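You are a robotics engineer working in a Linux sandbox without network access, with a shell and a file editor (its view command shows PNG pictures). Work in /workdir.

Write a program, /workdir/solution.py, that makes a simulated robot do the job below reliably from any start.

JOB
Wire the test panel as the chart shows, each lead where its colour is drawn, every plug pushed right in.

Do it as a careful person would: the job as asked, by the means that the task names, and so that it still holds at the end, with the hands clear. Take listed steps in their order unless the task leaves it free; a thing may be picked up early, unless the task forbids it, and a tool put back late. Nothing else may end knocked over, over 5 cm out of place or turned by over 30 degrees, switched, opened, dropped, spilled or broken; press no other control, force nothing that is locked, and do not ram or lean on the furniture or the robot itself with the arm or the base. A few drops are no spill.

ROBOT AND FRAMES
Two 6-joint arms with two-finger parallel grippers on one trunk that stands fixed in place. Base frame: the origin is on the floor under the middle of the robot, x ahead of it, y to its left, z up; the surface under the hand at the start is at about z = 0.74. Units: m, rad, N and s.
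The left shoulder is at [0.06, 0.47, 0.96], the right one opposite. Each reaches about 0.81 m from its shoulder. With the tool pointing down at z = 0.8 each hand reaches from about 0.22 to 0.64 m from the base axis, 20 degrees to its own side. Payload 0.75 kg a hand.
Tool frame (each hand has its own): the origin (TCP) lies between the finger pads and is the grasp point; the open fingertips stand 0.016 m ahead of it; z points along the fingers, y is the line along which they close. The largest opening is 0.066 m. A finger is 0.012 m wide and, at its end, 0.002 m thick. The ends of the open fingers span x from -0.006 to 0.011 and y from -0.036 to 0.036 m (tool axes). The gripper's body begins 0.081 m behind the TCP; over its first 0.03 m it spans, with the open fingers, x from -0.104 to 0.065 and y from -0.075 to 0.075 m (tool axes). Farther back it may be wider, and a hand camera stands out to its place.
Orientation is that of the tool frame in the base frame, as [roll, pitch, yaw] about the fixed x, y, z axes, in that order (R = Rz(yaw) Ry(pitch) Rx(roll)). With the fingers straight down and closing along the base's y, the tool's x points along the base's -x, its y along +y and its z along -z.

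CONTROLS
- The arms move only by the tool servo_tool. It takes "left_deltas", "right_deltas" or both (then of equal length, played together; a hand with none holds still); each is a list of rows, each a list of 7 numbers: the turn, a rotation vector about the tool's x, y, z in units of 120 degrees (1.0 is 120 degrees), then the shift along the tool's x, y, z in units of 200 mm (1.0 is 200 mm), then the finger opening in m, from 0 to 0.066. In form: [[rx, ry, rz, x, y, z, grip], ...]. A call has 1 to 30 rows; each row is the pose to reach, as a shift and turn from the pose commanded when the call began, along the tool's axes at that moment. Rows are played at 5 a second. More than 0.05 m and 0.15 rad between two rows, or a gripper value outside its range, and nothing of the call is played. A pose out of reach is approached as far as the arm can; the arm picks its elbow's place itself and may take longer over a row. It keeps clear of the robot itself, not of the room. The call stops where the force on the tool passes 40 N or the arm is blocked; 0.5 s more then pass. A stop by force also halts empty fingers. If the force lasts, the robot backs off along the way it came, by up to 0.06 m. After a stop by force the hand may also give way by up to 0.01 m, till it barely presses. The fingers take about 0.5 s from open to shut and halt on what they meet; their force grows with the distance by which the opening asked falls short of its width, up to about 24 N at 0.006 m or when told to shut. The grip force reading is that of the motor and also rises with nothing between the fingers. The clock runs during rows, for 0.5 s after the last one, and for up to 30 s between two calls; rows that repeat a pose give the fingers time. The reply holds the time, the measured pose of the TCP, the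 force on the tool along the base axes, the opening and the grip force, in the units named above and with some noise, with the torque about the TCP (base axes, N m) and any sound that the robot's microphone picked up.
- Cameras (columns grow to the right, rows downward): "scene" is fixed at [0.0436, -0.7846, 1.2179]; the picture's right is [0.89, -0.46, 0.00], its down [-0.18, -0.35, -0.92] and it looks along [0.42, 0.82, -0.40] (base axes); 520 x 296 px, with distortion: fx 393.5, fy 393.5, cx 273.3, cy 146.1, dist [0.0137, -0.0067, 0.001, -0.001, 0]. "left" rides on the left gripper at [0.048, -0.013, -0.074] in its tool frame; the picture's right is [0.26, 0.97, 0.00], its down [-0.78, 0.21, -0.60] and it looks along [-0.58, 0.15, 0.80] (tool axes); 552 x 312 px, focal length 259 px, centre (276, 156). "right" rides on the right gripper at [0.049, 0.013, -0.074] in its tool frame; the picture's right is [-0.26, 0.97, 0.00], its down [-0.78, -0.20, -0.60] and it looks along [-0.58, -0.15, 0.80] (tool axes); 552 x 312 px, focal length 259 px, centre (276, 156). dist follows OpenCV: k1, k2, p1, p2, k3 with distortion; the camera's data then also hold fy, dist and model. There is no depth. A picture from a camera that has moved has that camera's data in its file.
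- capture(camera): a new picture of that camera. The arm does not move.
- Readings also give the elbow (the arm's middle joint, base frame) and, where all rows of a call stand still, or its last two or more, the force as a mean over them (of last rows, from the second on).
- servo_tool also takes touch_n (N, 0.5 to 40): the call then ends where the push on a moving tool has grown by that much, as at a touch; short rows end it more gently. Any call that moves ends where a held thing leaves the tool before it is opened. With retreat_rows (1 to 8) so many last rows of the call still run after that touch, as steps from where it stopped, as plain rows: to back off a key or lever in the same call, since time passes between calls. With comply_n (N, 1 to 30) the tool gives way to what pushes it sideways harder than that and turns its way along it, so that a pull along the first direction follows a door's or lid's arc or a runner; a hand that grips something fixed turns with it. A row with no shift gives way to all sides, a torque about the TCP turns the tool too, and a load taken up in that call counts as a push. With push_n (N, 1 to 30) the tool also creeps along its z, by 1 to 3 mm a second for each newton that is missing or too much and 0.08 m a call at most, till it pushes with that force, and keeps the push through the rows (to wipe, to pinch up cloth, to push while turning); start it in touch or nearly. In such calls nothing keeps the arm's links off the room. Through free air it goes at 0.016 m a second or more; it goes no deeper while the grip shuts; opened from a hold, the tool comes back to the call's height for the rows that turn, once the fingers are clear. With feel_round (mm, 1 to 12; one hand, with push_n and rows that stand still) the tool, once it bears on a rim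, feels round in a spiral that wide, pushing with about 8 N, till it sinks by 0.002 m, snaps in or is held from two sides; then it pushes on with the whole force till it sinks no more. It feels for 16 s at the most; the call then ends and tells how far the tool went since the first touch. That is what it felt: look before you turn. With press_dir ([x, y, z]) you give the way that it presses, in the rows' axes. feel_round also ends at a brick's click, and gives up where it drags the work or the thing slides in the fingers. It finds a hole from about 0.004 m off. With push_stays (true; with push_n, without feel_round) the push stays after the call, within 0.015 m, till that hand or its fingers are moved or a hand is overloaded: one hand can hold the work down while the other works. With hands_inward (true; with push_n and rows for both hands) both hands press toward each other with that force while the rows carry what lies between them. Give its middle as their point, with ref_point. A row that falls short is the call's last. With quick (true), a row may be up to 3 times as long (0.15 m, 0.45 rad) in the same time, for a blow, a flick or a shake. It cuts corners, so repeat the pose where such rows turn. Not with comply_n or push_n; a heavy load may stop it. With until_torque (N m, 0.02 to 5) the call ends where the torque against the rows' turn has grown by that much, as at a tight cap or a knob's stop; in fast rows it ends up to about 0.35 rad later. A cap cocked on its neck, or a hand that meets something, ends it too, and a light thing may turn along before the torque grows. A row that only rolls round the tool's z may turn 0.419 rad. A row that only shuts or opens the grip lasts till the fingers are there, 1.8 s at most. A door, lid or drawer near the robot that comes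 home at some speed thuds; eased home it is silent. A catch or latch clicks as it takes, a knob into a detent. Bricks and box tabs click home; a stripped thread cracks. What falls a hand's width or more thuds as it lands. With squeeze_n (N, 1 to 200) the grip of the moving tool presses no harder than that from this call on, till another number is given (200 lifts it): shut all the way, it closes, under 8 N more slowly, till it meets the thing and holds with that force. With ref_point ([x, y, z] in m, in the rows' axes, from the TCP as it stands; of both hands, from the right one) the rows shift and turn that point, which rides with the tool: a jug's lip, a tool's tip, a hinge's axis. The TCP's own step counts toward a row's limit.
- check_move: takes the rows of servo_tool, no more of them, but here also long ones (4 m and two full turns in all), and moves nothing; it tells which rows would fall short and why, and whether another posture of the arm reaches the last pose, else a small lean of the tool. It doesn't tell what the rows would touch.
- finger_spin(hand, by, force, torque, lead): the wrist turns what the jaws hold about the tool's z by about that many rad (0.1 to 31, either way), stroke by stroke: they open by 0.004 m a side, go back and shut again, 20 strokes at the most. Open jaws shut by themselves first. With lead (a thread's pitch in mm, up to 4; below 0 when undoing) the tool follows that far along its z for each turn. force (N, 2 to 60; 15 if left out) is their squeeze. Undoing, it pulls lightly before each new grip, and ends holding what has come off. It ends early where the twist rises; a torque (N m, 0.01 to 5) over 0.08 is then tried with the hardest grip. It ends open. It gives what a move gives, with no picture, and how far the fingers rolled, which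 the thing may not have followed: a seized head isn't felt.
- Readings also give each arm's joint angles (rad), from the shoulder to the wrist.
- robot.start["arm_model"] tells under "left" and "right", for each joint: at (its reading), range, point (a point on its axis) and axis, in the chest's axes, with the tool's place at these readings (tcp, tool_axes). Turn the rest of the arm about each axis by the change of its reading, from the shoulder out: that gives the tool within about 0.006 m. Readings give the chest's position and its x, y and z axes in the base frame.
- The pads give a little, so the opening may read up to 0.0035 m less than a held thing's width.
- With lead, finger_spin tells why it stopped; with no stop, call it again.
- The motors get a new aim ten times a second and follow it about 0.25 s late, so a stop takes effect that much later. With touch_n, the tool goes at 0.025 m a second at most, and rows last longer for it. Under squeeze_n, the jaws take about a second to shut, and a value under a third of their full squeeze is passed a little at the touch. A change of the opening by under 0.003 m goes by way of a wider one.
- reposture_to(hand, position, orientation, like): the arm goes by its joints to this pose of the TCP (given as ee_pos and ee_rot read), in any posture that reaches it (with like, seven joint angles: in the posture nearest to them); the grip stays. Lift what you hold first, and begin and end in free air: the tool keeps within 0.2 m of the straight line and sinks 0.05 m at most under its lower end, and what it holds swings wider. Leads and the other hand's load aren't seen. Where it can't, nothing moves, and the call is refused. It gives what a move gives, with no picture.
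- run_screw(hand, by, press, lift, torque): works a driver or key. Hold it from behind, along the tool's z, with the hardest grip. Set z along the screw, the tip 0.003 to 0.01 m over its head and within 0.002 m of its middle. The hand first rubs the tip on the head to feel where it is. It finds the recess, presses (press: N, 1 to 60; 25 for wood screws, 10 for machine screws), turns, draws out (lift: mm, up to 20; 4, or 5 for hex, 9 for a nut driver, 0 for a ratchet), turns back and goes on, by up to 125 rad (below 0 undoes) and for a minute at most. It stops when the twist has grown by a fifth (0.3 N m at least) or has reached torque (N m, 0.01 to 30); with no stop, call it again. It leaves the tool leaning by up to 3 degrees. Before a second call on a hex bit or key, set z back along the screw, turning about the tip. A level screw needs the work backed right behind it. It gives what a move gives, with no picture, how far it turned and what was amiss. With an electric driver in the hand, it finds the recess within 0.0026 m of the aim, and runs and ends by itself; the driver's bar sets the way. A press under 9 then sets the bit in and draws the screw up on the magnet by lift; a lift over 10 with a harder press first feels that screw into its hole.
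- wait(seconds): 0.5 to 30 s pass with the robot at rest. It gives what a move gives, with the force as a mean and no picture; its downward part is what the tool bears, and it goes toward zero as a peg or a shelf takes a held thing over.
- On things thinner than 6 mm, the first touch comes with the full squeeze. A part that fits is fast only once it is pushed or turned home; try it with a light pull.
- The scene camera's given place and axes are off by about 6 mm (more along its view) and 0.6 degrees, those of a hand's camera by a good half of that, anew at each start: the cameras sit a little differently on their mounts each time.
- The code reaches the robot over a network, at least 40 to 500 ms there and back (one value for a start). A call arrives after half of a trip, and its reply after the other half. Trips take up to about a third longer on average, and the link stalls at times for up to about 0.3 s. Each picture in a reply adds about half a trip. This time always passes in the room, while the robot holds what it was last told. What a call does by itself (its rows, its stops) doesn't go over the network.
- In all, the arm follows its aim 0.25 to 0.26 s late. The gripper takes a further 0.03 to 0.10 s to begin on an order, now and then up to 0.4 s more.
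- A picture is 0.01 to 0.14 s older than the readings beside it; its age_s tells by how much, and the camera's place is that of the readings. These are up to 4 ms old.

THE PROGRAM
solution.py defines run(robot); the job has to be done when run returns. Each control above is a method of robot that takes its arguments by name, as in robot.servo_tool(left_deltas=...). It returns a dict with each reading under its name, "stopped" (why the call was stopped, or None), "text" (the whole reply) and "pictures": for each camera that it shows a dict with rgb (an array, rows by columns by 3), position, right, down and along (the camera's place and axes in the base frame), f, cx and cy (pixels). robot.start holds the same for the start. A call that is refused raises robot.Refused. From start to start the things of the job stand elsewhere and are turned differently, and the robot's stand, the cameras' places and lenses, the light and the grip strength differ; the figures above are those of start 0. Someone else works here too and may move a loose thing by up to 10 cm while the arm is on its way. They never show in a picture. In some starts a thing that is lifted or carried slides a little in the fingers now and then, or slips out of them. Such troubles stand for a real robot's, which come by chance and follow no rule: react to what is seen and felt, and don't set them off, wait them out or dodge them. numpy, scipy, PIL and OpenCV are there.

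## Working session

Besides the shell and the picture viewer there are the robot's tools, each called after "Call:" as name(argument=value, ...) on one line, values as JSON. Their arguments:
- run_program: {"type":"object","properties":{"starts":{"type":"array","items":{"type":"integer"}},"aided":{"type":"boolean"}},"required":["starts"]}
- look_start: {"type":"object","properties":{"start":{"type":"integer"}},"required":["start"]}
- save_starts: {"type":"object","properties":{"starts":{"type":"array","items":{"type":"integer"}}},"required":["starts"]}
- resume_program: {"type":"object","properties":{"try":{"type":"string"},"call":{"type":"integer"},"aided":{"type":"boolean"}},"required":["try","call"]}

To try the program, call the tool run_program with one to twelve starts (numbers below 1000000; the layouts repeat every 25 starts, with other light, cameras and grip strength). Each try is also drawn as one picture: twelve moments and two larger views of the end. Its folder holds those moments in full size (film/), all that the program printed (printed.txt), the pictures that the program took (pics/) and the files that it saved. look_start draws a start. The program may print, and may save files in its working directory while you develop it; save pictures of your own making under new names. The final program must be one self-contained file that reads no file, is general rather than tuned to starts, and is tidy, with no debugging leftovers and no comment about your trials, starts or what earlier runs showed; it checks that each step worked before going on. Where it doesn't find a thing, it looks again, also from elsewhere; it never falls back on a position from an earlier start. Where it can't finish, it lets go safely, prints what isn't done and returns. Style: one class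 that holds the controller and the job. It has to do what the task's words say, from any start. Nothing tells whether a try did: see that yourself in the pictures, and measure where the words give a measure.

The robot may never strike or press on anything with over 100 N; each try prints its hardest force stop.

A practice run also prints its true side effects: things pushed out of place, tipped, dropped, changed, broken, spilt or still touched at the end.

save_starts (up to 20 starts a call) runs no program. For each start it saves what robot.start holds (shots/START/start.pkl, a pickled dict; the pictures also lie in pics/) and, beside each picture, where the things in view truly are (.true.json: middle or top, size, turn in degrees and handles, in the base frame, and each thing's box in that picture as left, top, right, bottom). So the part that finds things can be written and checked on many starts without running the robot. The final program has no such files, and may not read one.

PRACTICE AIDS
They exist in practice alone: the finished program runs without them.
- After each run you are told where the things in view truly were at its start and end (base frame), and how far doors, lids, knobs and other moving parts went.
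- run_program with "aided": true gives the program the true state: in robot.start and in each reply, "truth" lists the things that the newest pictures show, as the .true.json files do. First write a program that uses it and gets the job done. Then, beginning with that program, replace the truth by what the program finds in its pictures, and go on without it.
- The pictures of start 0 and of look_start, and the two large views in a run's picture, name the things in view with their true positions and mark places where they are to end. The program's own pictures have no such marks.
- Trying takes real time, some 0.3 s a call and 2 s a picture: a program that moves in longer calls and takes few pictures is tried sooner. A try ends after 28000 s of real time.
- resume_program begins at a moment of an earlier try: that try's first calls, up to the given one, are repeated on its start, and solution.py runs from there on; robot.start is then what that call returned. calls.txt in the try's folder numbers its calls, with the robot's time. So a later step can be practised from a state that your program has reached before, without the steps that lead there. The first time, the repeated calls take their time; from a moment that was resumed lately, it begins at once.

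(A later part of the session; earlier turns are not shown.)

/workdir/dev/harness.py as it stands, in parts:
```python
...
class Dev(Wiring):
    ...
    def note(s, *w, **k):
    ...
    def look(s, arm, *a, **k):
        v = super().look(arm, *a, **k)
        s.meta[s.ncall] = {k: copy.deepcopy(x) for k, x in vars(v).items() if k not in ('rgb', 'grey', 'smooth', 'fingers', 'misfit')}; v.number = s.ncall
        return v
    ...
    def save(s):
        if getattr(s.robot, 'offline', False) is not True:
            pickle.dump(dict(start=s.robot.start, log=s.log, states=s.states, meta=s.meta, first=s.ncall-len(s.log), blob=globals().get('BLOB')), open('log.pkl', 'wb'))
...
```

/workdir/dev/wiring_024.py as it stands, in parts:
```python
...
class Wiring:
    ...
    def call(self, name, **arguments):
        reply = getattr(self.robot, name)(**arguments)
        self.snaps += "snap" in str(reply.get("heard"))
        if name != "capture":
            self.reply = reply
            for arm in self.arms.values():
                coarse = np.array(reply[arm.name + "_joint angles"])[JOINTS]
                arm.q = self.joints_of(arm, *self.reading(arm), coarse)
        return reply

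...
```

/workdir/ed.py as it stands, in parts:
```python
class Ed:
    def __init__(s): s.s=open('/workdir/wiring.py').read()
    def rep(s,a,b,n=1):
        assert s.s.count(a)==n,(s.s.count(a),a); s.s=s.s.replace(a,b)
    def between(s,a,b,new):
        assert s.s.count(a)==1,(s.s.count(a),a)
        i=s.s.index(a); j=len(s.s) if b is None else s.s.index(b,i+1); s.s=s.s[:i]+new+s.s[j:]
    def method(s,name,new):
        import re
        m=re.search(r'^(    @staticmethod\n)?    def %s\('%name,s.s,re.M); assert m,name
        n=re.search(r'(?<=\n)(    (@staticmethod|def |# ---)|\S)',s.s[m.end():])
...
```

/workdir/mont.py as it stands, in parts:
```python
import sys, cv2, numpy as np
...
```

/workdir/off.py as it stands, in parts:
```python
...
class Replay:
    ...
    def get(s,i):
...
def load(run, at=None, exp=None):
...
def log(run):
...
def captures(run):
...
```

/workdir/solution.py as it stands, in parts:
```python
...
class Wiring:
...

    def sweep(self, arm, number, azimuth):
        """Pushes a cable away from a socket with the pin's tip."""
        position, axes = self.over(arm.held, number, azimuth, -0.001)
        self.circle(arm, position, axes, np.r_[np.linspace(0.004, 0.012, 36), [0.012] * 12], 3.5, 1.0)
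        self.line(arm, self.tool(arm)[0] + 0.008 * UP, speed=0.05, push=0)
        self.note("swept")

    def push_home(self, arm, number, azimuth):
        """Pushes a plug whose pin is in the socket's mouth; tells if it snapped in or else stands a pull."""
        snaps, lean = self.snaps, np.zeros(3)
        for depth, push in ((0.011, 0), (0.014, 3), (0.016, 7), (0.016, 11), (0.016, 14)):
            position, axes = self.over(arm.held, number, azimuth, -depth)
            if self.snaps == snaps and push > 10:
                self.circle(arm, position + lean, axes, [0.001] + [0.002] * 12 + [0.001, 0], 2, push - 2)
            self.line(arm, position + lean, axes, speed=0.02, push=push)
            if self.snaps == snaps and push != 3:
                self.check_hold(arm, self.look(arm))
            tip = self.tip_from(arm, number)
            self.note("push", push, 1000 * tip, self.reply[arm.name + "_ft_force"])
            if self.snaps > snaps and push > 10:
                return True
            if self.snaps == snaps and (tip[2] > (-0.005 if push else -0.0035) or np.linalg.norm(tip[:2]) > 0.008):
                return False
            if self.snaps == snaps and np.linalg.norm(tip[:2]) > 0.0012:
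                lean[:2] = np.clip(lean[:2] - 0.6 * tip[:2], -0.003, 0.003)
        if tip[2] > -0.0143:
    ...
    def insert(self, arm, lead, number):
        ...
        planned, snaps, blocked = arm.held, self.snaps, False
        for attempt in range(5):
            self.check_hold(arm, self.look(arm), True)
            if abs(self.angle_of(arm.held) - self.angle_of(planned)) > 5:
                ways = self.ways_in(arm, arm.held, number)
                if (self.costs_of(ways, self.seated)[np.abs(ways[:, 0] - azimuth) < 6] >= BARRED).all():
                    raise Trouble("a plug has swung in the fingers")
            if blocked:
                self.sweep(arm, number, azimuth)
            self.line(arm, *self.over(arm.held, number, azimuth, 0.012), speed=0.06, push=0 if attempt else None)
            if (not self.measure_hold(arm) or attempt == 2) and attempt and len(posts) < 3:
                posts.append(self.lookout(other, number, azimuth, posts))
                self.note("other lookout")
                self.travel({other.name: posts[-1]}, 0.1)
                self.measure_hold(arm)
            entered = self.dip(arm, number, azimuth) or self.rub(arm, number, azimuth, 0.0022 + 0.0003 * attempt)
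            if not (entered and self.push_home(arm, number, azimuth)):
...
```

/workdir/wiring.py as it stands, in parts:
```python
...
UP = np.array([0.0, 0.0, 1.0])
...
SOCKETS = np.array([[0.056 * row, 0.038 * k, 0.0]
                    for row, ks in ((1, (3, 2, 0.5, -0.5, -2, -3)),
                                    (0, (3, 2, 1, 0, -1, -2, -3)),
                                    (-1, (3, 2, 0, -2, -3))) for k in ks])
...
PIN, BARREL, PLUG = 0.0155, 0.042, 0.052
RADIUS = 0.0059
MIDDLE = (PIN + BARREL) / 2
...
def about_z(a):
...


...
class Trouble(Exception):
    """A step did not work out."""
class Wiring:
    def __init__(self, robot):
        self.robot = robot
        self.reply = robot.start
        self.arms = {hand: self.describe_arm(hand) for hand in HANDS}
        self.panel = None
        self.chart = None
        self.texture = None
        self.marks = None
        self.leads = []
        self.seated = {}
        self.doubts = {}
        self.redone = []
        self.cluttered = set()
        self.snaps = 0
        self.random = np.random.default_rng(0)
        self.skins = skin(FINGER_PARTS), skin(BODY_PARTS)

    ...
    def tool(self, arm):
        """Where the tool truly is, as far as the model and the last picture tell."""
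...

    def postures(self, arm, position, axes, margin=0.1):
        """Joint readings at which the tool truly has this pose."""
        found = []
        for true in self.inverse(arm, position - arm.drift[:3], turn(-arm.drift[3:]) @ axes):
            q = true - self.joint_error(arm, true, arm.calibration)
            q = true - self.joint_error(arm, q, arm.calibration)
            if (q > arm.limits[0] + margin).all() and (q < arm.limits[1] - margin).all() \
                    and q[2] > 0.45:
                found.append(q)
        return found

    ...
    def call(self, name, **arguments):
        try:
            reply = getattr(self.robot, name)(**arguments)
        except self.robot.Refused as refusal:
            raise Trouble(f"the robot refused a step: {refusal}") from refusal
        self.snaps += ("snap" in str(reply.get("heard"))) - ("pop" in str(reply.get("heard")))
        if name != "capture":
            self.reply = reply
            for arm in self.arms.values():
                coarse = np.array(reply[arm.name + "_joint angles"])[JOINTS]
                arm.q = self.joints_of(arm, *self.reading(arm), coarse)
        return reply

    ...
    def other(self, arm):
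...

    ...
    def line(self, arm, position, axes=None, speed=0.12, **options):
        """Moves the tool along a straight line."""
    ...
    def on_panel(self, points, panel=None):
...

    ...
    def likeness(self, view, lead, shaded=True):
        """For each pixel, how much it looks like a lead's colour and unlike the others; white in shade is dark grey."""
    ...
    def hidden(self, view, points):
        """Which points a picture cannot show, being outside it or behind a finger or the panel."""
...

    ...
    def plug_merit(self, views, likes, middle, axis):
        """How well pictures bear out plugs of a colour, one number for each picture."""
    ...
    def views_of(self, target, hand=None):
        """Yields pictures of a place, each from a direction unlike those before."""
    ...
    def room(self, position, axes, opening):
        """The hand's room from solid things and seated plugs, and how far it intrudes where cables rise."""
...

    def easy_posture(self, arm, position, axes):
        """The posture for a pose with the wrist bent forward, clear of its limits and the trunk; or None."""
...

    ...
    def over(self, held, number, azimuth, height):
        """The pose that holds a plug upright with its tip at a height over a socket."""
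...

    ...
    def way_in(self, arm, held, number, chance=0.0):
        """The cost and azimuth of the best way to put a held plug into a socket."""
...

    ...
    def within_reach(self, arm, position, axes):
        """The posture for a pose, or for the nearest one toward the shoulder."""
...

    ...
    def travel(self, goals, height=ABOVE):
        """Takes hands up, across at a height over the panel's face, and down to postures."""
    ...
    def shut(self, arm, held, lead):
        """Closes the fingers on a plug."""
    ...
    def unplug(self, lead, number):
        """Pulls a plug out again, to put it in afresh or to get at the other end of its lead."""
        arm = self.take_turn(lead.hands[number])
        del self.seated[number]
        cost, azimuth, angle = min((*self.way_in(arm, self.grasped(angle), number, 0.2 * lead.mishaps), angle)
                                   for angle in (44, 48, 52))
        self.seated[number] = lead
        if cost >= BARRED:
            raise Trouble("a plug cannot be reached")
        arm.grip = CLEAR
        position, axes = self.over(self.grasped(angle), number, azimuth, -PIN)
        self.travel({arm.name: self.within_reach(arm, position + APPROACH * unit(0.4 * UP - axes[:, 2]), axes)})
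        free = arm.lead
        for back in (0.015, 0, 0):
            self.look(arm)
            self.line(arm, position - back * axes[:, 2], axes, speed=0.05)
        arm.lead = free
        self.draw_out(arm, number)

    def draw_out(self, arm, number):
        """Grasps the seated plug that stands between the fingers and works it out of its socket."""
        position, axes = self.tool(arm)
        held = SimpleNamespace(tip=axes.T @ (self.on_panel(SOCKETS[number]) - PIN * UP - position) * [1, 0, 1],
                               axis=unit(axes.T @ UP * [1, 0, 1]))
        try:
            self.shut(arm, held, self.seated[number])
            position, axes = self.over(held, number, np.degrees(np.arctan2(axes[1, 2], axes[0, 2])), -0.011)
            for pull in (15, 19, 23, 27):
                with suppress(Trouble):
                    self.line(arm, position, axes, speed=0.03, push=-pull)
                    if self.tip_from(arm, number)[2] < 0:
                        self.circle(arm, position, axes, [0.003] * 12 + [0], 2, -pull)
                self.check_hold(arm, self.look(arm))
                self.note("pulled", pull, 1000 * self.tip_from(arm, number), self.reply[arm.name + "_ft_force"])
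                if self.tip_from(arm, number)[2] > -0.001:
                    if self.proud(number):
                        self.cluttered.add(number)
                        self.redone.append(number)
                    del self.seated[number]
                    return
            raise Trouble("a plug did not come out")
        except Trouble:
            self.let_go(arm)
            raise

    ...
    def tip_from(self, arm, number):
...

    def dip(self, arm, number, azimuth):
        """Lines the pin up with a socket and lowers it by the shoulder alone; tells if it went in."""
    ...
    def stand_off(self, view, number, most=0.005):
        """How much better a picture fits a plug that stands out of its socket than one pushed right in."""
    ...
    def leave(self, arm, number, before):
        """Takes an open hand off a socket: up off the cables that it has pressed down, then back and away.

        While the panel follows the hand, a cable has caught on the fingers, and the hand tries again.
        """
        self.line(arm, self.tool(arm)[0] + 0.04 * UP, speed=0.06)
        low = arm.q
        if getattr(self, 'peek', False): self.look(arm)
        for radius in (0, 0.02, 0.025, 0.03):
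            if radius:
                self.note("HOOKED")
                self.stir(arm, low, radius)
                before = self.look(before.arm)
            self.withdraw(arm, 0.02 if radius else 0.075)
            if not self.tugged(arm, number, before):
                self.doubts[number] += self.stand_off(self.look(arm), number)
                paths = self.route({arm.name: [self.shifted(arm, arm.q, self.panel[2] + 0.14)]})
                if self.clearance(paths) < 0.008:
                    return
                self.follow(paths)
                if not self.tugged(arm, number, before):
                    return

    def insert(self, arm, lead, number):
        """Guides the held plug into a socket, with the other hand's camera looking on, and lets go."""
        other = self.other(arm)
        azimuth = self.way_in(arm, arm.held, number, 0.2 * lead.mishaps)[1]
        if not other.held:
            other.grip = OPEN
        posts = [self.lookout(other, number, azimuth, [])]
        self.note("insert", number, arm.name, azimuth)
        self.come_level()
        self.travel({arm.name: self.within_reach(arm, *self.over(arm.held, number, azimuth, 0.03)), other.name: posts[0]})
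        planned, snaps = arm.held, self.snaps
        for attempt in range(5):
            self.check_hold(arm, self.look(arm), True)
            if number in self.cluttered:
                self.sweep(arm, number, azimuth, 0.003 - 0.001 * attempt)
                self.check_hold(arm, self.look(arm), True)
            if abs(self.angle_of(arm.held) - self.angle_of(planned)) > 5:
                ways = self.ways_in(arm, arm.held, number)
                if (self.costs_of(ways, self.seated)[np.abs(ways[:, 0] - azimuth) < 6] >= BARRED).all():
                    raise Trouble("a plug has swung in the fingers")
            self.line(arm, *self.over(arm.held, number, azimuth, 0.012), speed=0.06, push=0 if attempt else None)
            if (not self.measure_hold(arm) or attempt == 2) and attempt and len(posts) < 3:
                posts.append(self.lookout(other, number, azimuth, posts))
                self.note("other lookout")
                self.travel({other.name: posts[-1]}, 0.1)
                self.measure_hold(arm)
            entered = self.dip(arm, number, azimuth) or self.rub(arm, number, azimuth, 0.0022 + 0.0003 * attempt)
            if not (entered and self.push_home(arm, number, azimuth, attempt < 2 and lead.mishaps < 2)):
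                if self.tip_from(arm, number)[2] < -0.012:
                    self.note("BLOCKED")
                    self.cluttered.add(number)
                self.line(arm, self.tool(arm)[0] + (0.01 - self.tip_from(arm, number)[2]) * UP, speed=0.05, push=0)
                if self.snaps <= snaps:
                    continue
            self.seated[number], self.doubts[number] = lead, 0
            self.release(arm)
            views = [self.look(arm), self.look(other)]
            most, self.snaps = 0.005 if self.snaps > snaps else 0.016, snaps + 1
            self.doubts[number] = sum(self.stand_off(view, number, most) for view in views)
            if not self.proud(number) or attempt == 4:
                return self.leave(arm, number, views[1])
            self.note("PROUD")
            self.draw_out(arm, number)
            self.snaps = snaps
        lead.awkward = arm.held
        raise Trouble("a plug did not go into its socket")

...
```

```bash
cd /workdir; cat dev/harness.py; cat dev/lib1.py | head -30; ls -la runs/042_start34 runs/047_start34; ls runs/047_start34/pics | head; cat sm.py; ls /tmp/*.py; grep -h "inspect" runs/047_start34/notes.txt | tail -40
```

```text
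# ---- development harness
import pickle, time, base64, zlib, traceback, copy
np.set_printoptions(precision=4, suppress=True, linewidth=220)
def _fmt(w):
    if isinstance(w, (float, np.floating)): return '%.4g' % w
    if isinstance(w, np.ndarray) and w.dtype.kind == 'f': return '[' + ' '.join('%.4g' % round(v, 4 if np.abs(w).max() < 1.5 else 1) for v in w.ravel()) + ']'
    return str(w)
class Abort(Exception): pass
class Dev(Wiring):
    def __init__(s, robot):
        s.log = []; s.meta = {}; s.ncall = 0; s.t0 = time.time(); s.states = {}
        if 'left' in robot.start['pictures'] and 'right' in robot.start['pictures'] and 'arm_model' in robot.start: super().__init__(robot)
        else: s.robot, s.reply = robot, robot.start
    quiet = False
    def note(s, *w, **k):
        if s.quiet or (w and isinstance(w[0], str) and w[0] in globals().get('MUTE', ())): return
        line = ' '.join(['%4d %5.0f %5.0f' % (s.ncall, s.reply['t'], time.time()-s.t0)] + [_fmt(x) for x in w])
        if getattr(s.robot, 'offline', False) is True: print(line)
        else:
            with open('notes.txt', 'a') as f: print(line, file=f)
        if w and isinstance(w[0], str) and w[0] == 'TROUBLE':
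            s.troubles = getattr(s, 'troubles', 0) + 1
            if isinstance(w[1], ValueError): s.note('TRACE', ''.join(traceback.format_exception(w[1])[-4:]))
            if globals().get('MAXT'):
                s.snap('scene', 'left', 'right')
                if s.troubles >= MAXT: raise Abort()
    def call(s, name, **a):
        s.ncall += 1
        try:
            r = super().call(name, **a)
        except Trouble as e:
            if isinstance(e.__cause__, s.robot.Refused): s.log.append((name, a, e.args))
            raise
        c = dict(r); c['pictures'] = {k: {**p, 'rgb': cv2.imencode('.png', np.ascontiguousarray(p['rgb'][..., ::-1]))[1].tobytes()} for k, p in r.get('pictures', {}).items()}
        s.log.append((name, a, c))
        x = [l for l in r['text'].split('\n')[1:] if not any(k in l for k in ('_ee_', '_ft_', '_torque', '_width', 'gripper_force', 'joint angles', 'elbow', 'chest', 'joints allow', 'mean force', 'stops so far', 'truth'))]
        if x: s.note('REPLY', ' | '.join(x)[:260])
        return r
    def look(s, arm, *a, **k):
        v = super().look(arm, *a, **k)
        s.meta[s.ncall] = {k: copy.deepcopy(x) for k, x in vars(v).items() if k not in ('rgb', 'grey', 'smooth', 'fingers', 'misfit')}; v.number = s.ncall
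        return v
    def state(s):
        return {k: v for k, v in vars(s).items() if k not in ('robot', 'log', 'meta', 'states', 't0') and not callable(v)}
    def mark(s, name=None):
        s.states[s.ncall] = zlib.compress(pickle.dumps({**s.state(), 'reply': {**s.reply, 'pictures': {}}})); s.note('MARK', name)
    def load(s, blob):
        vars(s).update(pickle.loads(zlib.decompress(base64.b64decode(blob))))
        s.troubles = 0
        for a in s.arms.values(): a.stops = 0
        for l in s.leads: l.white = l.colour.min() > 190
        if getattr(s, 'chart', None) is None: s.chart = s.panel
        if not hasattr(s, 'doubts'): s.doubts = {n: 0 for n in s.seated}; s.redone = []; s.cluttered = set()
        for n in s.seated: s.doubts.setdefault(n, 0)
        if not hasattr(s, 'random'): s.random = np.random.default_rng(0)
        for a in s.arms.values():
            if not hasattr(a, 'lead'): a.lead = LEAD.copy(); a.lead_spread = np.diag(LEAD_SPREAD**2)
    def save(s):
        if getattr(s.robot, 'offline', False) is not True:
            pickle.dump(dict(start=s.robot.start, log=s.log, states=s.states, meta=s.meta, first=s.ncall-len(s.log), blob=globals().get('BLOB')), open('log.pkl', 'wb'))
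    def where(s, arm, tag=''):
        p, R = s.tool(arm); s.note(tag, arm.name, 'tool', p, 'z', R[:, 2], 'q', arm.q.round(2), 'F', s.reply[arm.name+'_ft_force'], 'w', s.reply[arm.name+'_width'])
    def snap(s, *cams):
        for c in cams: s.call('capture', camera=c)
def run(robot):
    d = Dev(robot)
    if globals().get('BLOB'): d.load(BLOB)
    try:
        experiment(d)
    except Abort: print('aborted')
    finally:
        d.save()

cv2.setNumThreads(1)

cv2.setNumThreads(1)
def truth_held(d, arm):
    """true centre (mm, from the nearest socket's seated centre), yaw, tilt of the plug nearest the tool"""
    r = next((e[2] for e in d.log[::-1] if e[0] == 'capture'), {})
    th = r.get('truth') or []
    th = th.get('things', th) if isinstance(th, dict) else th
    p = d.tool(arm)[0]
    pl = [t for t in th if t['name'].endswith('plug')]
    if not pl: return None
    t = min(pl, key=lambda t: np.linalg.norm(np.array(t['centre']) - p))
    return t['centre'], t.get('yaw'), t.get('tilt')
def tell(d, arm, k, tag=''):
    v = d.look(arm); local = d.hand_view(v)
    old = arm.held; d.quiet = True
    try: d.check_hold(arm, v, 6)
    except Trouble as t: d.quiet = False; d.note(t)
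    d.quiet = False
    h = arm.held; arm.held = old
    p, R = d.tool(arm); s = d.on_panel(SOCKETS[k])
    d.note(tag, 'tip', (1000*(p+R@h.tip-s)).round(1), 'mid', (1000*(p+R@(h.tip+MIDDLE*h.axis)-s)).round(1), 'in hand', (1000*h.tip).round(1), round(d.angle_of(h), 1), 'F' if v.fixed else 'nofix', d.reply[arm.name+'_ft_force'], truth_held(d, arm))
    return h
def hover(d, arm, k, az, heights=(0.012, 0.004, 0.003, 0.003)):
    for height in heights:
        d.line(arm, *d.over(arm, k, az, height), speed=0.08)
        miss = d.sight_tip(arm, k)
        if height < 0.01 and np.linalg.norm(miss[:2]) < 0.0012: break
def stereo(d, arm, k, tag=''):
    other = next(a for a in d.arms.values() if a is not arm)
    v = d.look(arm); w = d.look(other); p, R = d.tool(arm); s = d.on_panel(SOCKETS[k])
runs/042_start34:
total 1756
drwxr-xr-x   2 agent agent    4096 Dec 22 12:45 .
drwxr-xr-x 100 agent agent    4096 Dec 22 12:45 ..
-rw-r--r--   1 agent agent   26602 Jan  1  1970 calls.txt
-rw-r--r--   1 agent agent 1536689 Jan  1  1970 film.png
-rw-r--r--   1 agent agent   81074 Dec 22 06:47 notes.txt
-rw-r--r--   1 agent agent      49 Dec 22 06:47 printed.txt
-rw-r--r--   1 agent agent  133673 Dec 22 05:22 solution.py

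runs/047_start34:
total 32472
drwxr-xr-x   2 agent agent     4096 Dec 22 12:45 .
drwxr-xr-x 100 agent agent     4096 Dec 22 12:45 ..
-rw-r--r--   1 agent agent    22118 Jan  1  1970 calls.txt
-rw-r--r--   1 agent agent  1252574 Jan  1  1970 film.png
-rw-r--r--   1 agent agent 30907653 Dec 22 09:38 log.pkl
-rw-r--r--   1 agent agent    25610 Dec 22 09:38 notes.txt
-rw-r--r--   1 agent agent       83 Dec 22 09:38 printed.txt
-rw-r--r--   1 agent agent  1022168 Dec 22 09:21 solution.py
"""sm.py RUN: troubles by start"""
import sys,glob,re
for f in sorted(glob.glob(f'/workdir/runs/{sys.argv[1]}_start*/notes.txt'),key=lambda f:int(re.search(r'start(\d+)',f).group(1))):
    out=[]; last=None; lead=''
    for l in open(f):
        w=l.split()
        if len(w)<4 or not w[0].isdigit(): continue
        t=' '.join(w[3:])
        if w[3]=='share': lead='<'+','.join(f'{a}{b[0].upper()}' for a,b in re.findall(r"(\d+): '(\w+)'",t))+'>'; continue
        s=None
        if w[3]=='TROUBLE': s=t[8:].replace('a plug ','').replace('the ','')[:34]
        elif w[3]=='PANEL': s='PANEL'+t[11:].split(']')[0]+']'
        elif w[3] in('swept','other','lay'): s=w[3]
        elif w[3]=='REPLY' and 'heard' in t and 'snap' not in t: s=t.split('heard: ')[1][:12]
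        if s:
            if s==last: out[-1]+='+'
            else: out.append(f'{lead} {w[0]} {s}'.strip()); lead=''
            last=s
    print('##',re.search(r'start(\d+)',f).group(1),'; '.join(out))
/tmp/dry2.py
/tmp/e1.py
/tmp/e2.py
/tmp/e3.py
/tmp/e4.py
/tmp/e42.py
/tmp/e46.py
/tmp/e46b.py
/tmp/e47.py
/tmp/e5.py
/tmp/insp.py
/tmp/lays.py
/tmp/o.py
/tmp/seatviews.py
/tmp/sh.py
/tmp/sn.py
/tmp/so.py
/tmp/so2.py
/tmp/t1.py
/tmp/t2.py
/tmp/t3.py
/tmp/w.py
 893  1973   586 inspect 0 0.6852 0.2272 False doubt 0 -7.441
 893  1973   586 inspect 6 0.6982 0.7931 False doubt 0 -14.54
 893  1973   586 inspect 1 0.6235 0.6293 False doubt 0 -11.8
 893  1973   586 inspect 2 0.3865 0 False doubt 0 -8.378
 893  1973   586 inspect 3 0.2998 0.3068 False doubt 0 -3.19
 893  1973   586 inspect 4 0.5801 0.5794 False doubt 0 -9.857
 893  1973   587 inspect 5 0.7026 0.5415 False doubt 0 -10.94
 893  1973   587 inspect 12 0.8371 0.433 False doubt 0 -7.683
 893  1973   587 inspect 11 0.5001 0.6854 False doubt 0 -0.257
 893  1973   587 inspect 14 0.5636 0.8568 False doubt 0 -3.466
 893  1973   587 inspect 10 0.5702 0.4425 False doubt 0 -14.48
 893  1973   587 inspect 13 0.4625 0 False doubt 0 -6.027
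 893  1973   587 inspect 7 0.605 0.6497 False doubt 0 -7.505
 893  1973   587 inspect 16 0.641 0.7637 False doubt 0 -3.821
 893  1973   587 inspect 8 0.6013 0.3716 False doubt 0 3.99
 893  1973   587 inspect 17 0.15 0 False doubt 0 -0.1502
 893  1973   587 inspect 9 0.7236 0.7871 False doubt -2.081 -5.654
 893  1973   588 inspect 15 0.5885 0.0722 False doubt -10.59 -7.101
 980  2107   994 inspect 0 0.8808 0.6695 False doubt -7.441 -10.68
 980  2107   994 inspect 6 0.7848 0.8314 False doubt -14.54 -10.68
 980  2107   994 inspect 1 0.3686 0.1751 False doubt -11.8 -8.719
 980  2107   994 inspect 2 0.5198 0.4585 False doubt -8.378 -0.4604
 980  2107   994 inspect 3 0.2666 0.4029 False doubt -3.19 -11.11
 980  2107   994 inspect 4 0.538 0.6683 False doubt -9.857 -9.339
 980  2107   994 inspect 5 0.6913 0.4203 False doubt -10.94 -9.787
 980  2107   994 inspect 12 0.8241 0.5186 False doubt -7.683 -8.283
 980  2107   995 inspect 11 0.4632 0.5879 False doubt -0.257 0.5956
 980  2107   995 inspect 14 0.5718 0.4402 False doubt -3.466 -2.439
 980  2107   995 inspect 10 0.7811 0.6451 False doubt -14.48 -18.04
 980  2107   995 inspect 13 0.4183 0.191 False doubt -6.027 -5.738
 980  2107   995 inspect 7 0.6761 0.6056 False doubt -7.505 -4.109
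 980  2107   995 inspect 16 0.6491 0.7389 False doubt -3.821 -6.794
 980  2107   995 inspect 17 0.15 0 False doubt -0.1502 -1.649
 980  2107   995 inspect 9 0.15 0.5774 False doubt -7.734 -3.287
 980  2107   996 inspect 15 0.5298 0.5307 False doubt -17.69 -9.19
 980  2107   996 inspect 8 0.5222 0.3506 False doubt -4.434 -2.098ls: cannot access 'runs/047_start34/pics': No such file or directory
```

```bash
cd /workdir; sed -n 1436,1467p wiring.py; grep -h "inspect" runs/042_start*/notes.txt | awk '{print $4}' | sort -n | head -20 | tr '\n' ' '; echo; grep -h "inspect" runs/042_start*/notes.txt | head -3; cat off.py | head -70
```

```text
                          + 60 * max(0.05 - self.gap(tree, position - 0.012 * ahead, axes, opening), 0)
                          - 2.2 * axes[2, 1] ** 2 + (0 if like is None else 1.5 - np.trace(axes.T @ like) / 2))
            grasps.append(SimpleNamespace(cost=total, arm=arm, plug=plug, axis=axis, axes=axes,
                                          position=position, retreat=retreat, opening=opening))
        return min(grasps, key=lambda grasp: grasp.cost)

    def lookout(self, arm, number, azimuth, shunned):
        """A posture, unlike some others, from which an arm sees a socket from the side while the other fills it."""
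        worker, socket = self.other(arm), self.on_panel(SOCKETS[number])
        pose = self.over(worker.held, number, azimuth, 0.008)
        tree = self.hand_tree(*pose, 2 * RADIUS)
        first = unit((socket - pose[0] - pose[1] @ worker.mount[0])[:2])
        offset, mounting = self.camera_mount(arm)
        plugs = self.on_panel(SOCKETS[list(self.seated)])
        shunned = [unit(socket - self.camera_at(arm, q)[0]) for q in shunned]
        options = []
        free = np.array([[-0.42, -0.43, 1], [0.42, -0.43, 1]] if arm.held else [[0, -0.25, 1]])
        for heading, tilt, ray, distance in product(range(-130, 131, 10), (10, 20, 30, 40, 50), unit(free),
                                                    (0.2, 0.24, 0.28)):
            axes = leaning(heading, tilt)
            sight = axes @ mounting @ ray
            position = socket - distance * sight - axes @ offset
            q = self.easy_posture(arm, position, axes)
            if q is None or position[2] < socket[2] + 0.075:
                continue
            if arm.held and np.linalg.norm(self.placed(arm.held, position, axes).rear - socket
                                           - (PLUG - PIN) * UP) > SPAN:
                continue
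            line = socket + 0.018 * UP - np.linspace(0.02, 0.2, 31)[:, None] * sight
            blocked = (np.linalg.norm((line[:, None] - plugs)[..., :2], axis=2) < 0.012) \
                & (line[:, 2:] < socket[2] + 0.05)
            options.append((self.strain(q) + 2.5 * (first @ unit(sight[:2])) ** 2 + 5 * distance
inspect inspect inspect inspect inspect inspect inspect inspect inspect inspect inspect inspect inspect inspect inspect inspect inspect inspect inspect inspect 
 755  1760  3032 inspect 0 0.9143 0.3925 False
 755  1760  3032 inspect 6 0.5167 0.6496 False
 755  1760  3032 inspect 1 0.4527 0.1168 False
"""offline replay of a logged try with the present code"""
import pickle, sys, numpy as np, cv2, base64
class Done(Exception): pass
class Replay:
    offline=True
    class Refused(Exception): pass
    def __init__(s, run, at=None):
        s.d=pickle.load(open(f'/workdir/runs/{run}/log.pkl','rb')); s.start=s.d['start']; s.i=0 if at is None else at-s.d['first']
    def get(s,i):
        r=dict(s.d['log'][i][2]); r['pictures']={k:{**p,'rgb':cv2.imdecode(np.frombuffer(p['rgb'],np.uint8),1)[...,::-1]} for k,p in r['pictures'].items()}; return r
    def __getattr__(s,name):
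        def f(**a):
            if s.i>=len(s.d['log']): raise Done('end')
            n,b,r=s.d['log'][s.i]
            if n!=name: raise Done(f'diverged at {s.i+s.d["first"]+1}: {name} vs {n}')
            s.i+=1
            if isinstance(r,tuple): raise s.Refused(*r)
            return s.get(s.i-1)
        return f
def load(run, at=None, exp=None):
    G={}; exec(compile(open('/workdir/wiring.py').read(),'wiring.py','exec'),G); exec(compile(open('/workdir/dev/harness.py').read(),'dev/harness.py','exec'),G)
    exec(compile(open('/workdir/dev/lib1.py').read(),'dev/lib1.py','exec'),G)
    if exp: exec(compile(open(f'/workdir/dev/{exp}.py').read(),f'dev/{exp}.py','exec'),G)
    r=Replay(run,at); d=G['Dev'](r)
    if at is not None and at in r.d['states']:
        d.load(base64.b64encode(r.d['states'][at]))
        j=r.i-1
        while j>=0 and (r.d['log'][j][0]=='capture' or isinstance(r.d['log'][j][2],tuple)): j-=1
        if j>=0: d.reply=r.get(j)
    elif r.d['blob']: d.load(r.d['blob'])
    return d,G

from types import SimpleNamespace
from mont import mont
_L={}
def log(run):
    if run not in _L: _L[run]=pickle.load(open(f'/workdir/runs/{run}/log.pkl','rb'))
    return _L[run]
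def pic(run,n):
    L=log(run); p=list(L['log'][n-1-L['first']][2]['pictures'].values())[0]
    return cv2.imdecode(np.frombuffer(p['rgb'],np.uint8),1)
def captures(run):
    L=log(run); return [(i+1+L['first'],e[1]['camera']) for i,e in enumerate(L['log']) if e[0]=='capture']
def view(run,n,d=None):
    v=SimpleNamespace(**log(run)['meta'][n]); v.rgb=np.ascontiguousarray(pic(run,n)[...,::-1],dtype=np.float32); v.grey=v.rgb.mean(2); v.smooth=cv2.GaussianBlur(v.rgb,(0,0),0.7); v.number=n; v.misfit=None
    if d: v.fingers=d.finger_mask(v).astype(np.float32)
    return v
def show(run,ns,cols=3,scale=1.0,out='/workdir/v/a.png'):
    ims=[]
    for n in ns:
        im=pic(run,n).copy(); cv2.putText(im,str(n),(4,16),0,0.55,(0,255,255),2); ims.append(im)
    mont(ims,out,cols,scale)
def draw_plug(d,v,p,half=None,scale=4,gamma=1.0):
    uv,n,w=d.outline(v,p.tip,p.axis); c=d.project(v,p.tip+0.026*p.axis)
    half=half or int(0.034*v.f/np.linalg.norm(p.tip-v.position))
    M=np.array([[scale,0,(half-c[0])*scale],[0,scale,(half-c[1])*scale]]); s=2*half*scale
    im=cv2.warpAffine((255*(v.rgb[...,::-1]/255)**gamma).astype(np.uint8),M,(s,s),flags=cv2.INTER_CUBIC)
    for q,k in zip(uv,w): cv2.circle(im,tuple(np.round(M@np.r_[q,1]).astype(int).tolist()),2,(255,0,255) if k>0 else (0,255,255),-1)
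    cv2.circle(im,tuple(np.round(M@np.r_[d.project(v,p.tip),1]).astype(int).tolist()),2,(0,0,255),-1)
    return im
if __name__=='__main__':
    run=sys.argv[1]
    if len(sys.argv)==2: print(captures(run))
    else:
        ns=[]
        for a in sys.argv[4:]:
            if '-' in a:
                lo,hi=map(int,a.split('-')); ns+=[n for n,c in captures(run) if lo<=n<=hi]
            else: ns.append(int(a))
        show(run,ns,int(sys.argv[2]),float(sys.argv[3]))
```

```bash
cd /workdir; grep -h " inspect" runs/04[12]_start*/notes.txt | awk '{print $6, $5, $7}' | sort -n | head -50 | tr '\n' ';'; echo; grep -h " inspect" runs/04[12]_start*/notes.txt | wc -l;  grep -H "pop" runs/04[012]_start*/notes.txt | cut -c1-150; python sm.py 042 | cut -c1-600
```

```text
[0.0021 17 0.5036;[0.005 17 0.15;[0.0063 12 0.1439;[0.0134 5 0.1335;[0.0135 12 0.3022;[0.0338 17 0.3561;[0.0378 17 0.15;[0.0449 17 0.15;[0.0735 2 0.7519;[0.0764 4 0.2562;[0.0822 17 0.15;[0.1112 13 0.15;[0.1177 10 0.4918;[0.1217 12 0.15;[0.1263 12 0.2352;[0.1358 12 0.15;[0.1364 5 0.15;[0.1426 4 0.4687;[0.15 0 0.15;[0.15 0 0.15;[0.15 0 0.15;[0.15 0 0.5262;[0.15 0 0.8469;[0.15 1 0.3141;[0.15 10 0.15;[0.15 11 0.15;[0.15 11 0.3502;[0.15 12 0.15;[0.15 12 0.15;[0.15 12 0.2291;[0.15 13 0.4268;[0.15 15 0.0784;[0.15 15 0.15;[0.15 16 0.15;[0.15 16 0.15;[0.15 16 0.15;[0.15 16 0.15;[0.15 16 0.5276;[0.15 17 0.15;[0.15 17 0.15;[0.15 17 0.15;[0.15 17 0.15;[0.15 17 0.15;[0.15 17 0.7623;[0.15 3 0.15;[0.15 4 0.15;[0.15 4 0.15;[0.15 5 0.15;[0.15 5 0.4446;[0.1631 4 0.15;
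480
runs/040_start2/notes.txt: 763  1316  1962 REPLY heard: pop
runs/040_start21/notes.txt: 205   420   504 REPLY heard: pop
runs/040_start21/notes.txt: 896  1767  2591 REPLY heard: pop
runs/040_start8/notes.txt: 157   318   349 REPLY heard: pop
runs/040_start8/notes.txt: 486   878  1097 REPLY heard: pop
runs/041_start23/notes.txt: 816  1418  2256 REPLY heard: pop
runs/041_start23/notes.txt: 862  1505  2389 REPLY heard: pop
runs/041_start5/notes.txt: 743  1367  2234 REPLY heard: pop | stopped in row 6 (left hand): the force on the tool passed its limit at 40 N (the readin
runs/041_start7/notes.txt: 735  1530  2342 REPLY heard: pop
runs/041_start7/notes.txt: 770  1597  2451 REPLY heard: pop
runs/041_start9/notes.txt: 161   360   701 REPLY heard: pop
runs/041_start9/notes.txt: 998  1766  2885 REPLY heard: pop
runs/042_start34/notes.txt:1126  2392  4967 REPLY heard: pop
## 27 <0L,6L> 97 lay+; <7R,16L> 515 an arm was stopped
## 28 <5R,12R> 104 lay+; <11L,14R> 535 is not where it was seen; 624 has swung in fingers; <10L,13R> 751 swept; 776 PANEL [-0.0026 0.0027 0 -0.0174]
## 31 
## 33 <3R,4R> 103 lay+
## 34 <0L,6L> 100 lay++; <9R,15L> 741 an arm was stopped; 764 other; 767 PANEL [-0.0861 -0.0663 0 0.4472]; 782 other; 784 PANEL [-0.0184 -0.0452 0 0.1105]; 787 an arm did not get to its goal; 798 PANEL [-0.0053 -0.019 0 0.0401]; 828 other; 843 has swung in fingers; 870 other+; 914 an arm was stopped; 941 other+; 988 did not go into its socket; 996 lay; 1001 an arm did not get to its goal; 1007 lay; 1011 an arm did not get to its goal; 1017 lay; 1021 an arm did not get to its goal; 1027 lay; 1031 an arm did not get to its goal; 1037 lay; <9L,15R> 1062 is not where it was seen; 1080 lies where n
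## 37 <5R,12L> 326 other; <11L,14R> 473 left arm cannot reach [ 0.438 -0.1
## 39 <1L,2L> 100 lay+; <10R,13L> 599 swept+; 628 other; 652 has swung in fingers; 663 PANEL [-0.0089 -0.0074 0 -0.0425]; 669 is not where it was seen+++++++; 788 lay; <10R,13L> 959 is not where it was seen+; 1016 fingers did not get round a plug+; 1079 other
## 41 <0L,6L> 100 lay; <1L,2R> 220 swept; 223 other; 244 has swung in fingers; 251 lay; 255 PANEL [-0.0023 -0.0027 0 -0.0345]; <8R,17L> 725 other+; 772 swept; 792 did not go into its socket
## 43 <0L,6L> 98 lay+
## 46 <1L,2L> 100 lay+; <7L,16R> 436 swept; 439 other+; 474 has swung in fingers; <10R,13L> 677 other; 708 did not go into its socket
## 47 <5R,12R> 99 lay+
## 48 
```

```bash
cd /workdir; cp wiring.py dev/wiring_047.py; cat > /tmp/e48.py <<'EOF'
import sys; sys.path.insert(0,'/workdir')
from ed import Ed
e=Ed()
e.rep('''        self.snaps = 0
''','''        self.snaps = 0
        self.pops = 0
''')
e.rep('''        self.snaps += ("snap" in str(reply.get("heard"))) - ("pop" in str(reply.get("heard")))
''','''        self.snaps += "snap" in str(reply.get("heard"))
        self.pops += "pop" in str(reply.get("heard"))
''')
e.rep('''        try:
            self.shut(arm, held, self.seated[number])
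            position, axes = self.over(held, number, np.degrees(np.arctan2(axes[1, 2], axes[0, 2])), -0.011)
''','''        pops = self.pops
        try:
            self.shut(arm, held, self.seated[number])
            position, axes = self.over(held, number, self.heading(arm), -0.011)
''')
e.rep('''                    del self.seated[number]
                    return
            raise Trouble("a plug did not come out")''','''                    del self.seated[number]
                    self.pops = pops
                    return
            raise Trouble("a plug did not come out")''')
e.rep('''    def postures(self, arm, position, axes, margin=0.1):''','''    def heading(self, arm):
        """The azimuth in degrees toward which the fingers lean."""
        x, y, _ = self.tool(arm)[1][:, 2]
        return np.degrees(np.arctan2(y, x))

    def postures(self, arm, position, axes, margin=0.1):''')
e.method('sweep','''
    def sweep(self, arm, number, azimuth):
        """Bends cables away from a socket, leading the pin round it as widely as there is room.

        A second round, just over the face, makes up for the errors of height found in the first.
        """
        centre, axes = self.over(arm.held, number, azimuth, 0)
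        least, start = min(self.room(centre, axes, 2 * RADIUS)[0], 0.002), 8 * self.random.random()
        corners = [centre + 0.003 * UP, centre + 0.006 * about_z(start * np.pi / 4)[:, 0]]
        for step in range(10):
            goals = centre + np.linspace(0.022, 0.008, 8)[:, None] * about_z((start + step) * np.pi / 4)[:, 0]
            corners.append(next((goal for goal in goals if self.easy_posture(arm, goal, axes) is not None
                                 and self.room(goal, axes, 2 * RADIUS)[0] >= least), goals[-1]))
        errors = np.zeros(len(corners))
        for height in (0.01, 0.0):
            for k, corner in enumerate(corners):
                self.line(arm, corner + (height - errors[k]) * UP, axes, push=0)
                errors[k] = self.tip_from(arm, number)[2] - height
                self.note("skim", 1000 * self.tip_from(arm, number))
                if errors[k] + height < -0.0035:
                    break
            errors[0] = min(errors.mean(), 0)
            self.line(arm, self.tool(arm)[0] + (0.012 - errors[0] - self.tip_from(arm, number)[2]) * UP, push=0)
        self.cluttered.discard(number)
''')
e.rep('''self.sweep(arm, number, azimuth, 0.003 - 0.001 * attempt)''','''self.sweep(arm, number, azimuth)''')
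e.rep('''        azimuth = self.way_in(arm, arm.held, number, 0.2 * lead.mishaps)[1]
        if not other.held:
''','''        there = np.linalg.norm(self.tip_from(arm, number)) < 0.025 and number in self.cluttered
        azimuth = self.heading(arm) if there else self.way_in(arm, arm.held, number, 0.2 * lead.mishaps)[1]
        if not other.held:
''')
e.rep('''        self.travel({arm.name: self.within_reach(arm, *self.over(arm.held, number, azimuth, 0.03)), other.name: posts[0]})
        planned, snaps = arm.held, self.snaps
        for attempt in range(5):
''','''        goals = {} if there else {arm.name: self.within_reach(arm, *self.over(arm.held, number, azimuth, 0.03))}
        self.travel({**goals, other.name: posts[0]})
        planned = arm.held
        for attempt in range(5):
''')
e.rep('''            entered = self.dip(arm, number, azimuth) or''','''            snaps, pops = self.snaps, self.pops
            entered = self.dip(arm, number, azimuth) or''')
e.rep('''                if self.snaps <= snaps:
                    continue
''','''                if self.snaps - snaps <= self.pops - pops:
                    self.pops -= self.snaps - snaps
                    continue
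''')
e.rep('''            most, self.snaps = 0.005 if self.snaps > snaps else 0.016, snaps + 1
''','''            most = 0.005 if self.snaps > snaps else 0.016
''')
e.rep('''            self.draw_out(arm, number)
            self.snaps = snaps
''','''            self.draw_out(arm, number)
''')
e.method('inspect','''
    def presence(self, views, number):
        """How well each of the pictures that show its place bears out the plug in a socket."""
        barrel = self.on_panel(SOCKETS[number]) + (MIDDLE - PIN + np.array([[0], [-0.009], [0.009]])) * UP
        views = [view for view in views if view.fixed and not self.hidden(view, barrel).any()]
        likes = [self.likeness(view, self.seated[number]) for view in views]
        return self.plug_merit(views, likes, barrel[:1], UP[None]).ravel()

    def look_over(self):
        """Takes pictures of the panel, and more of each socket whose plug is not plain to see."""
        views = [view for side in (1, -1)
                 for view in islice(self.views_of(self.on_panel(np.array([0, 0.06 * side, 0]))), 2)]
        for number in sorted(self.seated, key=lambda number: SOCKETS[number, 1]):
            more = islice(self.views_of(self.on_panel(SOCKETS[number])), 3)
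            while self.presence(views, number).max(initial=0) < 0.25 and (view := next(more, None)):
                views.append(view)
        return [view for view in views if view.fixed]

    def inspect(self):
        """Strikes out the plugs that are not in their sockets, more readily if some were heard to pop out."""
        views = self.look_over()
        merits = {number: self.presence(views, number) for number in self.seated}
        seen = sorted((merit.max(), number) for number, merit in merits.items() if len(merit))
        for rank, (merit, number) in enumerate(seen):
            suspect = rank < self.pops
            bareness = max(self.bareness(view, number) for view in views)
            doubt = sum(self.stand_off(view, number, 0.016 if self.pops else 0.005) for view in views)
            self.note("inspect", number, merits[number].round(2), bareness, self.pops, "doubt", self.doubts[number], doubt)
            self.doubts[number] = doubt + (0 if self.pops else self.doubts[number])
            if (merit < 0.4 and bareness > (0.88 if suspect else 0.96)
                    or merit < (0.25 if suspect else 0.06) and len(merits[number]) > 2):
                del self.seated[number]
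        self.pops = 0
''')
e.rep('''        if getattr(self, 'peek', False): self.look(arm)
''','')
e.save()
EOF
python /tmp/e48.py; sed -i "s/        if not hasattr(s, 'random')/        if not hasattr(s, 'pops'): s.pops = 0\n&/" dev/harness.py; python --version; cat dry.py | head -80
```

```text
Python 3.13.15
"""kinematic dry run of the planning"""
from off import *
import time, copy
def dry(shift, verbose=False):
    d,G=load('037_start0',43); S=G['SOCKETS']; UP=G['UP']; NS=SimpleNamespace; MID=G['MIDDLE']
    [setattr(a,'held',None) for a in d.arms.values()]; d.random=np.random.default_rng(0); d.reply=dict(d.reply); d.quiet=not verbose; d.mark=lambda *a:None
    sh=np.r_[shift,0]; d.panel=d.panel+np.r_[sh,0]; d.chart=d.panel
    homes={(7,16):(0.29,1),(9,15):(0.37,1),(3,4):(0.45,1),(8,17):(0.53,1),(10,13):(0.29,-1),(1,2):(0.37,-1),(11,14):(0.45,-1),(0,6):(0.53,-1),(5,12):(0.292,0)}
    st=NS(rows=0,lead=None,laid=None,step='',ev=[],worst={},cpu={})
    def rears():
        r=[d.placed(a.held,*d.tool(a)).rear for a in d.arms.values() if a.held]
        if st.laid is not None: r.append(st.laid.middle+0.023*st.laid.axis)
        return r+[d.on_panel(S[n])+0.0365*UP for n in st.lead.sockets if n in d.seated] if st.lead else []
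    def follow(paths,speed=0.2,hold=0,push=None):
        n=len(next(iter(paths.values()))); st.rows+=n+4
        for k in range(n):
            for h,p in paths.items(): d.arms[h].q=p[k]
            poses=[(*d.tool(a),a.grip if a.grip>0 else 0.011) for a in d.arms.values()]
            m=dict(room=min(d.room(*p)[0] for p in poses), gap=d.gap(d.hand_tree(*poses[0]),*poses[1]))
            r=rears(); m['slack']=0.29-max([np.linalg.norm(a-b) for a in r for b in r]+[0])
            m['q4']=min(a.q[4] for a in d.arms.values()); m['lim']=min(np.minimum(a.q-a.limits[0],a.limits[1]-a.q).min() for a in d.arms.values())
            for key,v in m.items():
                if v<st.worst.get(key,(9,))[0]: st.worst[key]=(v,st.step)
    d.follow=follow
    def set_grip(arm,o,**k): arm.grip=o; d.reply[arm.name+'_width']=o; st.rows+=6; return o
    d.set_grip=set_grip; d.look=lambda arm:None; d.check_hold=lambda *a:True; d.measure_hold=lambda a:None
    def locate(lead):
        if st.laid is not None:
            list(G['islice'](d.views_of(st.laid.middle),2)); p=st.laid; p.merit=1; p.tip=p.middle-MID*p.axis; return [p],[]
        x,s=homes[lead.sockets]; y={1:0.18,-1:-0.24,0:0.03}[s]; ax=np.array([0,s or -1,0.]); 
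        list(G['islice'](d.views_of(np.array([x,y,0.757])+sh),2))
        return [NS(tip=np.array([x+e,y,0.757])+sh-0.026*ax,axis=ax,middle=np.array([x+e,y,0.757])+sh+0.003*ax,merit=1) for e in (-0.02,0.02)],[]
    d.locate=locate
    def find_hanging(views,lead,near):
        h=next(a for a in d.arms.values() if a.held); p=d.placed(h.held,*d.tool(h))
        m=p.middle+np.array([-0.02,-0.03*h.side,-0.243]); st.ev.append('hang%s'%np.round(1000*(m-near)).astype(int))
        return NS(middle=m,tip=m-MID*UP,axis=UP,merit=1,merits=np.ones(1),support=np.ones(1),cable=m+[0.01,0,0.123])
    d.find_hanging=find_hanging; d.sight_again=lambda plug,*a:plug
    def take(g,plug,lead):
        d.line(g.arm,g.position,g.axes); g.arm.held=d.grasped(d.angle_of(g)); g.arm.grip=0; d.reply[g.arm.name+'_width']=0.011; st.laid=None
        st.ev.append('%s%d(%.1f)'%(g.arm.name[0].upper(),d.angle_of(g.arm.held),g.cost))
    d.take=take
    d.dip=lambda *a:True; d.stand_off=lambda *a:0; d.tugged=lambda *a:False; d.likeness=lambda *a:None
    def push_home(arm,n,az,w):
        d.line(arm,*d.over(arm.held,n,az,-0.0155)); st.ev.append('%s>%d@%d(%.1f)'%(arm.name[0].upper(),n,az,d.way_in(arm,arm.held,n)[0])); return True
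    d.push_home=push_home
    note=d.note
    def mynote(*w):
        if w and w[0]=='lay': st.next=NS(middle=w[3],axis=w[4]); st.ev.append('lay %s(%.1f) %s %s'%(w[1][0].upper(),w[2],(1000*(w[3]-d.panel[:3])).round().astype(int),w[4][:2].round(1)))
        if w and w[0]=='withdraw': st.ev.append('w' if w[2:4]==(1,1) and np.linalg.norm(w[4])<0.07 and w[5][2]<-0.97 else 'W%s,%s,%d,%.2f'%(w[2],w[3],1000*np.linalg.norm(w[4]),w[5][2]))
        note(*w)
    d.note=mynote
    for name in ('pick_up','hang','take_hanging','insert','lay_down','withdraw'):
        def wrap(f,name=name):
            def g(*a,**k):
                old=st.step; st.step=name; t=time.process_time()
                try:
                    r=f(*a,**k)
                    if name=='lay_down': st.laid=st.next
                    return r
                except G['Trouble'] as e:
                    if not old: st.ev.append('!!%s:%s'%(name,e)); 
                    raise
                finally: st.step=old; st.cpu[name]=max(st.cpu.get(name,0),round(time.process_time()-t,1))
            return g
        setattr(d,name,wrap(getattr(d,name)))
    for l in d.leads: l.place=np.array([homes[l.sockets][0],{1:0.18,-1:-0.24,0:0.03}[homes[l.sockets][1]],0.757])+sh
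    d.plan(); t0=time.time()
    for lead in d.leads:
        st.lead=lead; st.ev=[]; st.worst={}; r0=st.rows; st.laid=None
        d.connect(lead)
        w=st.worst; bad=[f'{k} {w[k][0]:.3f} {w[k][1]}' for k,lim in dict(room=-0.002,gap=0.015,slack=0.04,q4=0.15,lim=0.1).items() if w[k][0]<lim]
        print(lead.sockets,' '.join(st.ev[:16]),'%ds'%((st.rows-r0)/5),bad or '')
        for a in d.arms.values(): a.held=None
    print('shift',shift,'sim',st.rows/5,'cpu',round(time.time()-t0),st.cpu)
if __name__=='__main__':
    shifts=[(x,y) for x in (0,0.05) for y in (-0.05,0,0.05,0.1)]
    for i in sys.argv[1:]: dry(shifts[int(i)])
```

```bash
cd /workdir; ls -la runs/*/log.pkl | awk '{print $5, $9}' | tail -25; cat > /tmp/ti.py <<'EOF'
import sys; sys.path.insert(0,'/workdir')
from off import *
run='047_start34'
L=log(run); print(sorted(L['states']))
at=max(s for s in L['states'] if s<975)
d,G=load(run,at)
try: d.inspect()
except Done as e: print('done',e)
ns=[n for n,c in captures(run) if at<n<=980]; print(ns)
views=[view(run,n,d) for n in ns]
d.look_over=lambda:[v for v in views if v.fixed]
d.pops=1; G['MUTE']=('SEAT',)
d.inspect(); print(sorted(d.seated))
EOF
python /tmp/ti.py | cut -c1-200 | tail -32
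```

```text
13112143 runs/034_start0/log.pkl
13383025 runs/034_start2/log.pkl
15890202 runs/034_start21/log.pkl
13029087 runs/034_start8/log.pkl
15025959 runs/035_start0/log.pkl
28319246 runs/035_start2/log.pkl
26488625 runs/035_start21/log.pkl
31838250 runs/035_start8/log.pkl
24582172 runs/036_start0/log.pkl
37158565 runs/036_start2/log.pkl
37758932 runs/036_start21/log.pkl
34005246 runs/036_start8/log.pkl
30492540 runs/037_start0/log.pkl
27326764 runs/037_start16/log.pkl
23564900 runs/037_start2/log.pkl
22886643 runs/037_start21/log.pkl
24242657 runs/037_start3/log.pkl
24934820 runs/037_start8/log.pkl
34892162 runs/038_start6/log.pkl
40512740 runs/039_start21/log.pkl
6354084 runs/043_start34/log.pkl
4840988 runs/044_start34/log.pkl
5414356 runs/045_start34/log.pkl
24695188 runs/046_start34/log.pkl
30907653 runs/047_start34/log.pkl
[759, 772, 788, 805, 826, 857, 884, 911, 921, 971, 984]
 974  2093     0 fix left 13 13 [-0.767 -0.512 0.3621] [0.0833 0.0725 0.1232] 0.2221
 976  2098     0 fix left 7 8 [-0.5722 0.9339 0.107] [-0.2456 -0.0079 0.206] 0.3131
 978  2103     0 fix left 16 16 [0.2347 -0.1267 -0.0074] [-0.027 0.1051 0.0882] 0.1971
 980  2107     0 fix left 12 14 [-0.1626 -0.3531 0.0042] [0.1598 0.0612 -0.0099] 0.3255
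done diverged at 983: capture vs servo_tool
[974, 976, 978, 980]
 983  2115     1 inspect 9 [0.13 0.05 0.12] 0.5774 1 doubt -7.734 -2.837
 983  2115     1 inspect 17 [0.15] 0 1 doubt -0.1502 1.354
 983  2115     2 inspect 3 [0.25 0.27] 0.4029 1 doubt -3.19 -11.11
 983  2115     2 inspect 1 [0.37 0.13 0.2] 0.1751 1 doubt -11.8 -8.719
 983  2115     2 inspect 13 [0.42] 0.191 1 doubt -6.027 -5.738
 983  2115     2 inspect 11 [0.46 0.4] 0.5879 1 doubt -0.257 0.5956
 983  2115     2 inspect 2 [0.52] 0.4585 1 doubt -8.378 -0.01781
 983  2115     2 inspect 8 [0.32 0.52 0.39] 0.3506 1 doubt -4.434 -1.876
 983  2115     2 inspect 15 [0.51 0.53 0.18] 0.5307 1 doubt -17.69 -9.19
 983  2115     2 inspect 4 [0.54 0.45 0.23] 0.6683 1 doubt -9.857 -9.339
 983  2115     2 inspect 14 [0.44 0.47 0.57] 0.4402 1 doubt -3.466 -2.439
 983  2115     2 inspect 16 [0.65 0.65] 0.7389 1 doubt -3.821 -6.794
 983  2115     2 inspect 7 [0.6 0.43 0.68 0.63] 0.6056 1 doubt -7.505 -4.059
 983  2115     2 inspect 5 [0.69 0.32] 0.4203 1 doubt -10.94 -9.787
 983  2115     2 inspect 10 [0.47 0.78 0.42] 0.6451 1 doubt -14.48 -18.04
 983  2115     2 inspect 6 [0.78 0.71 0.78] 0.8314 1 doubt -14.54 -10.66
 983  2115     2 inspect 12 [0.82 0.49] 0.5186 1 doubt -7.683 -8.283
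 983  2115     2 inspect 0 [0.88 0.6] 0.6695 1 doubt -7.441 -10.68
[0, 1, 2, 3, 4, 5, 6, 7, 8, 10, 11, 12, 13, 14, 15, 16, 17]
```

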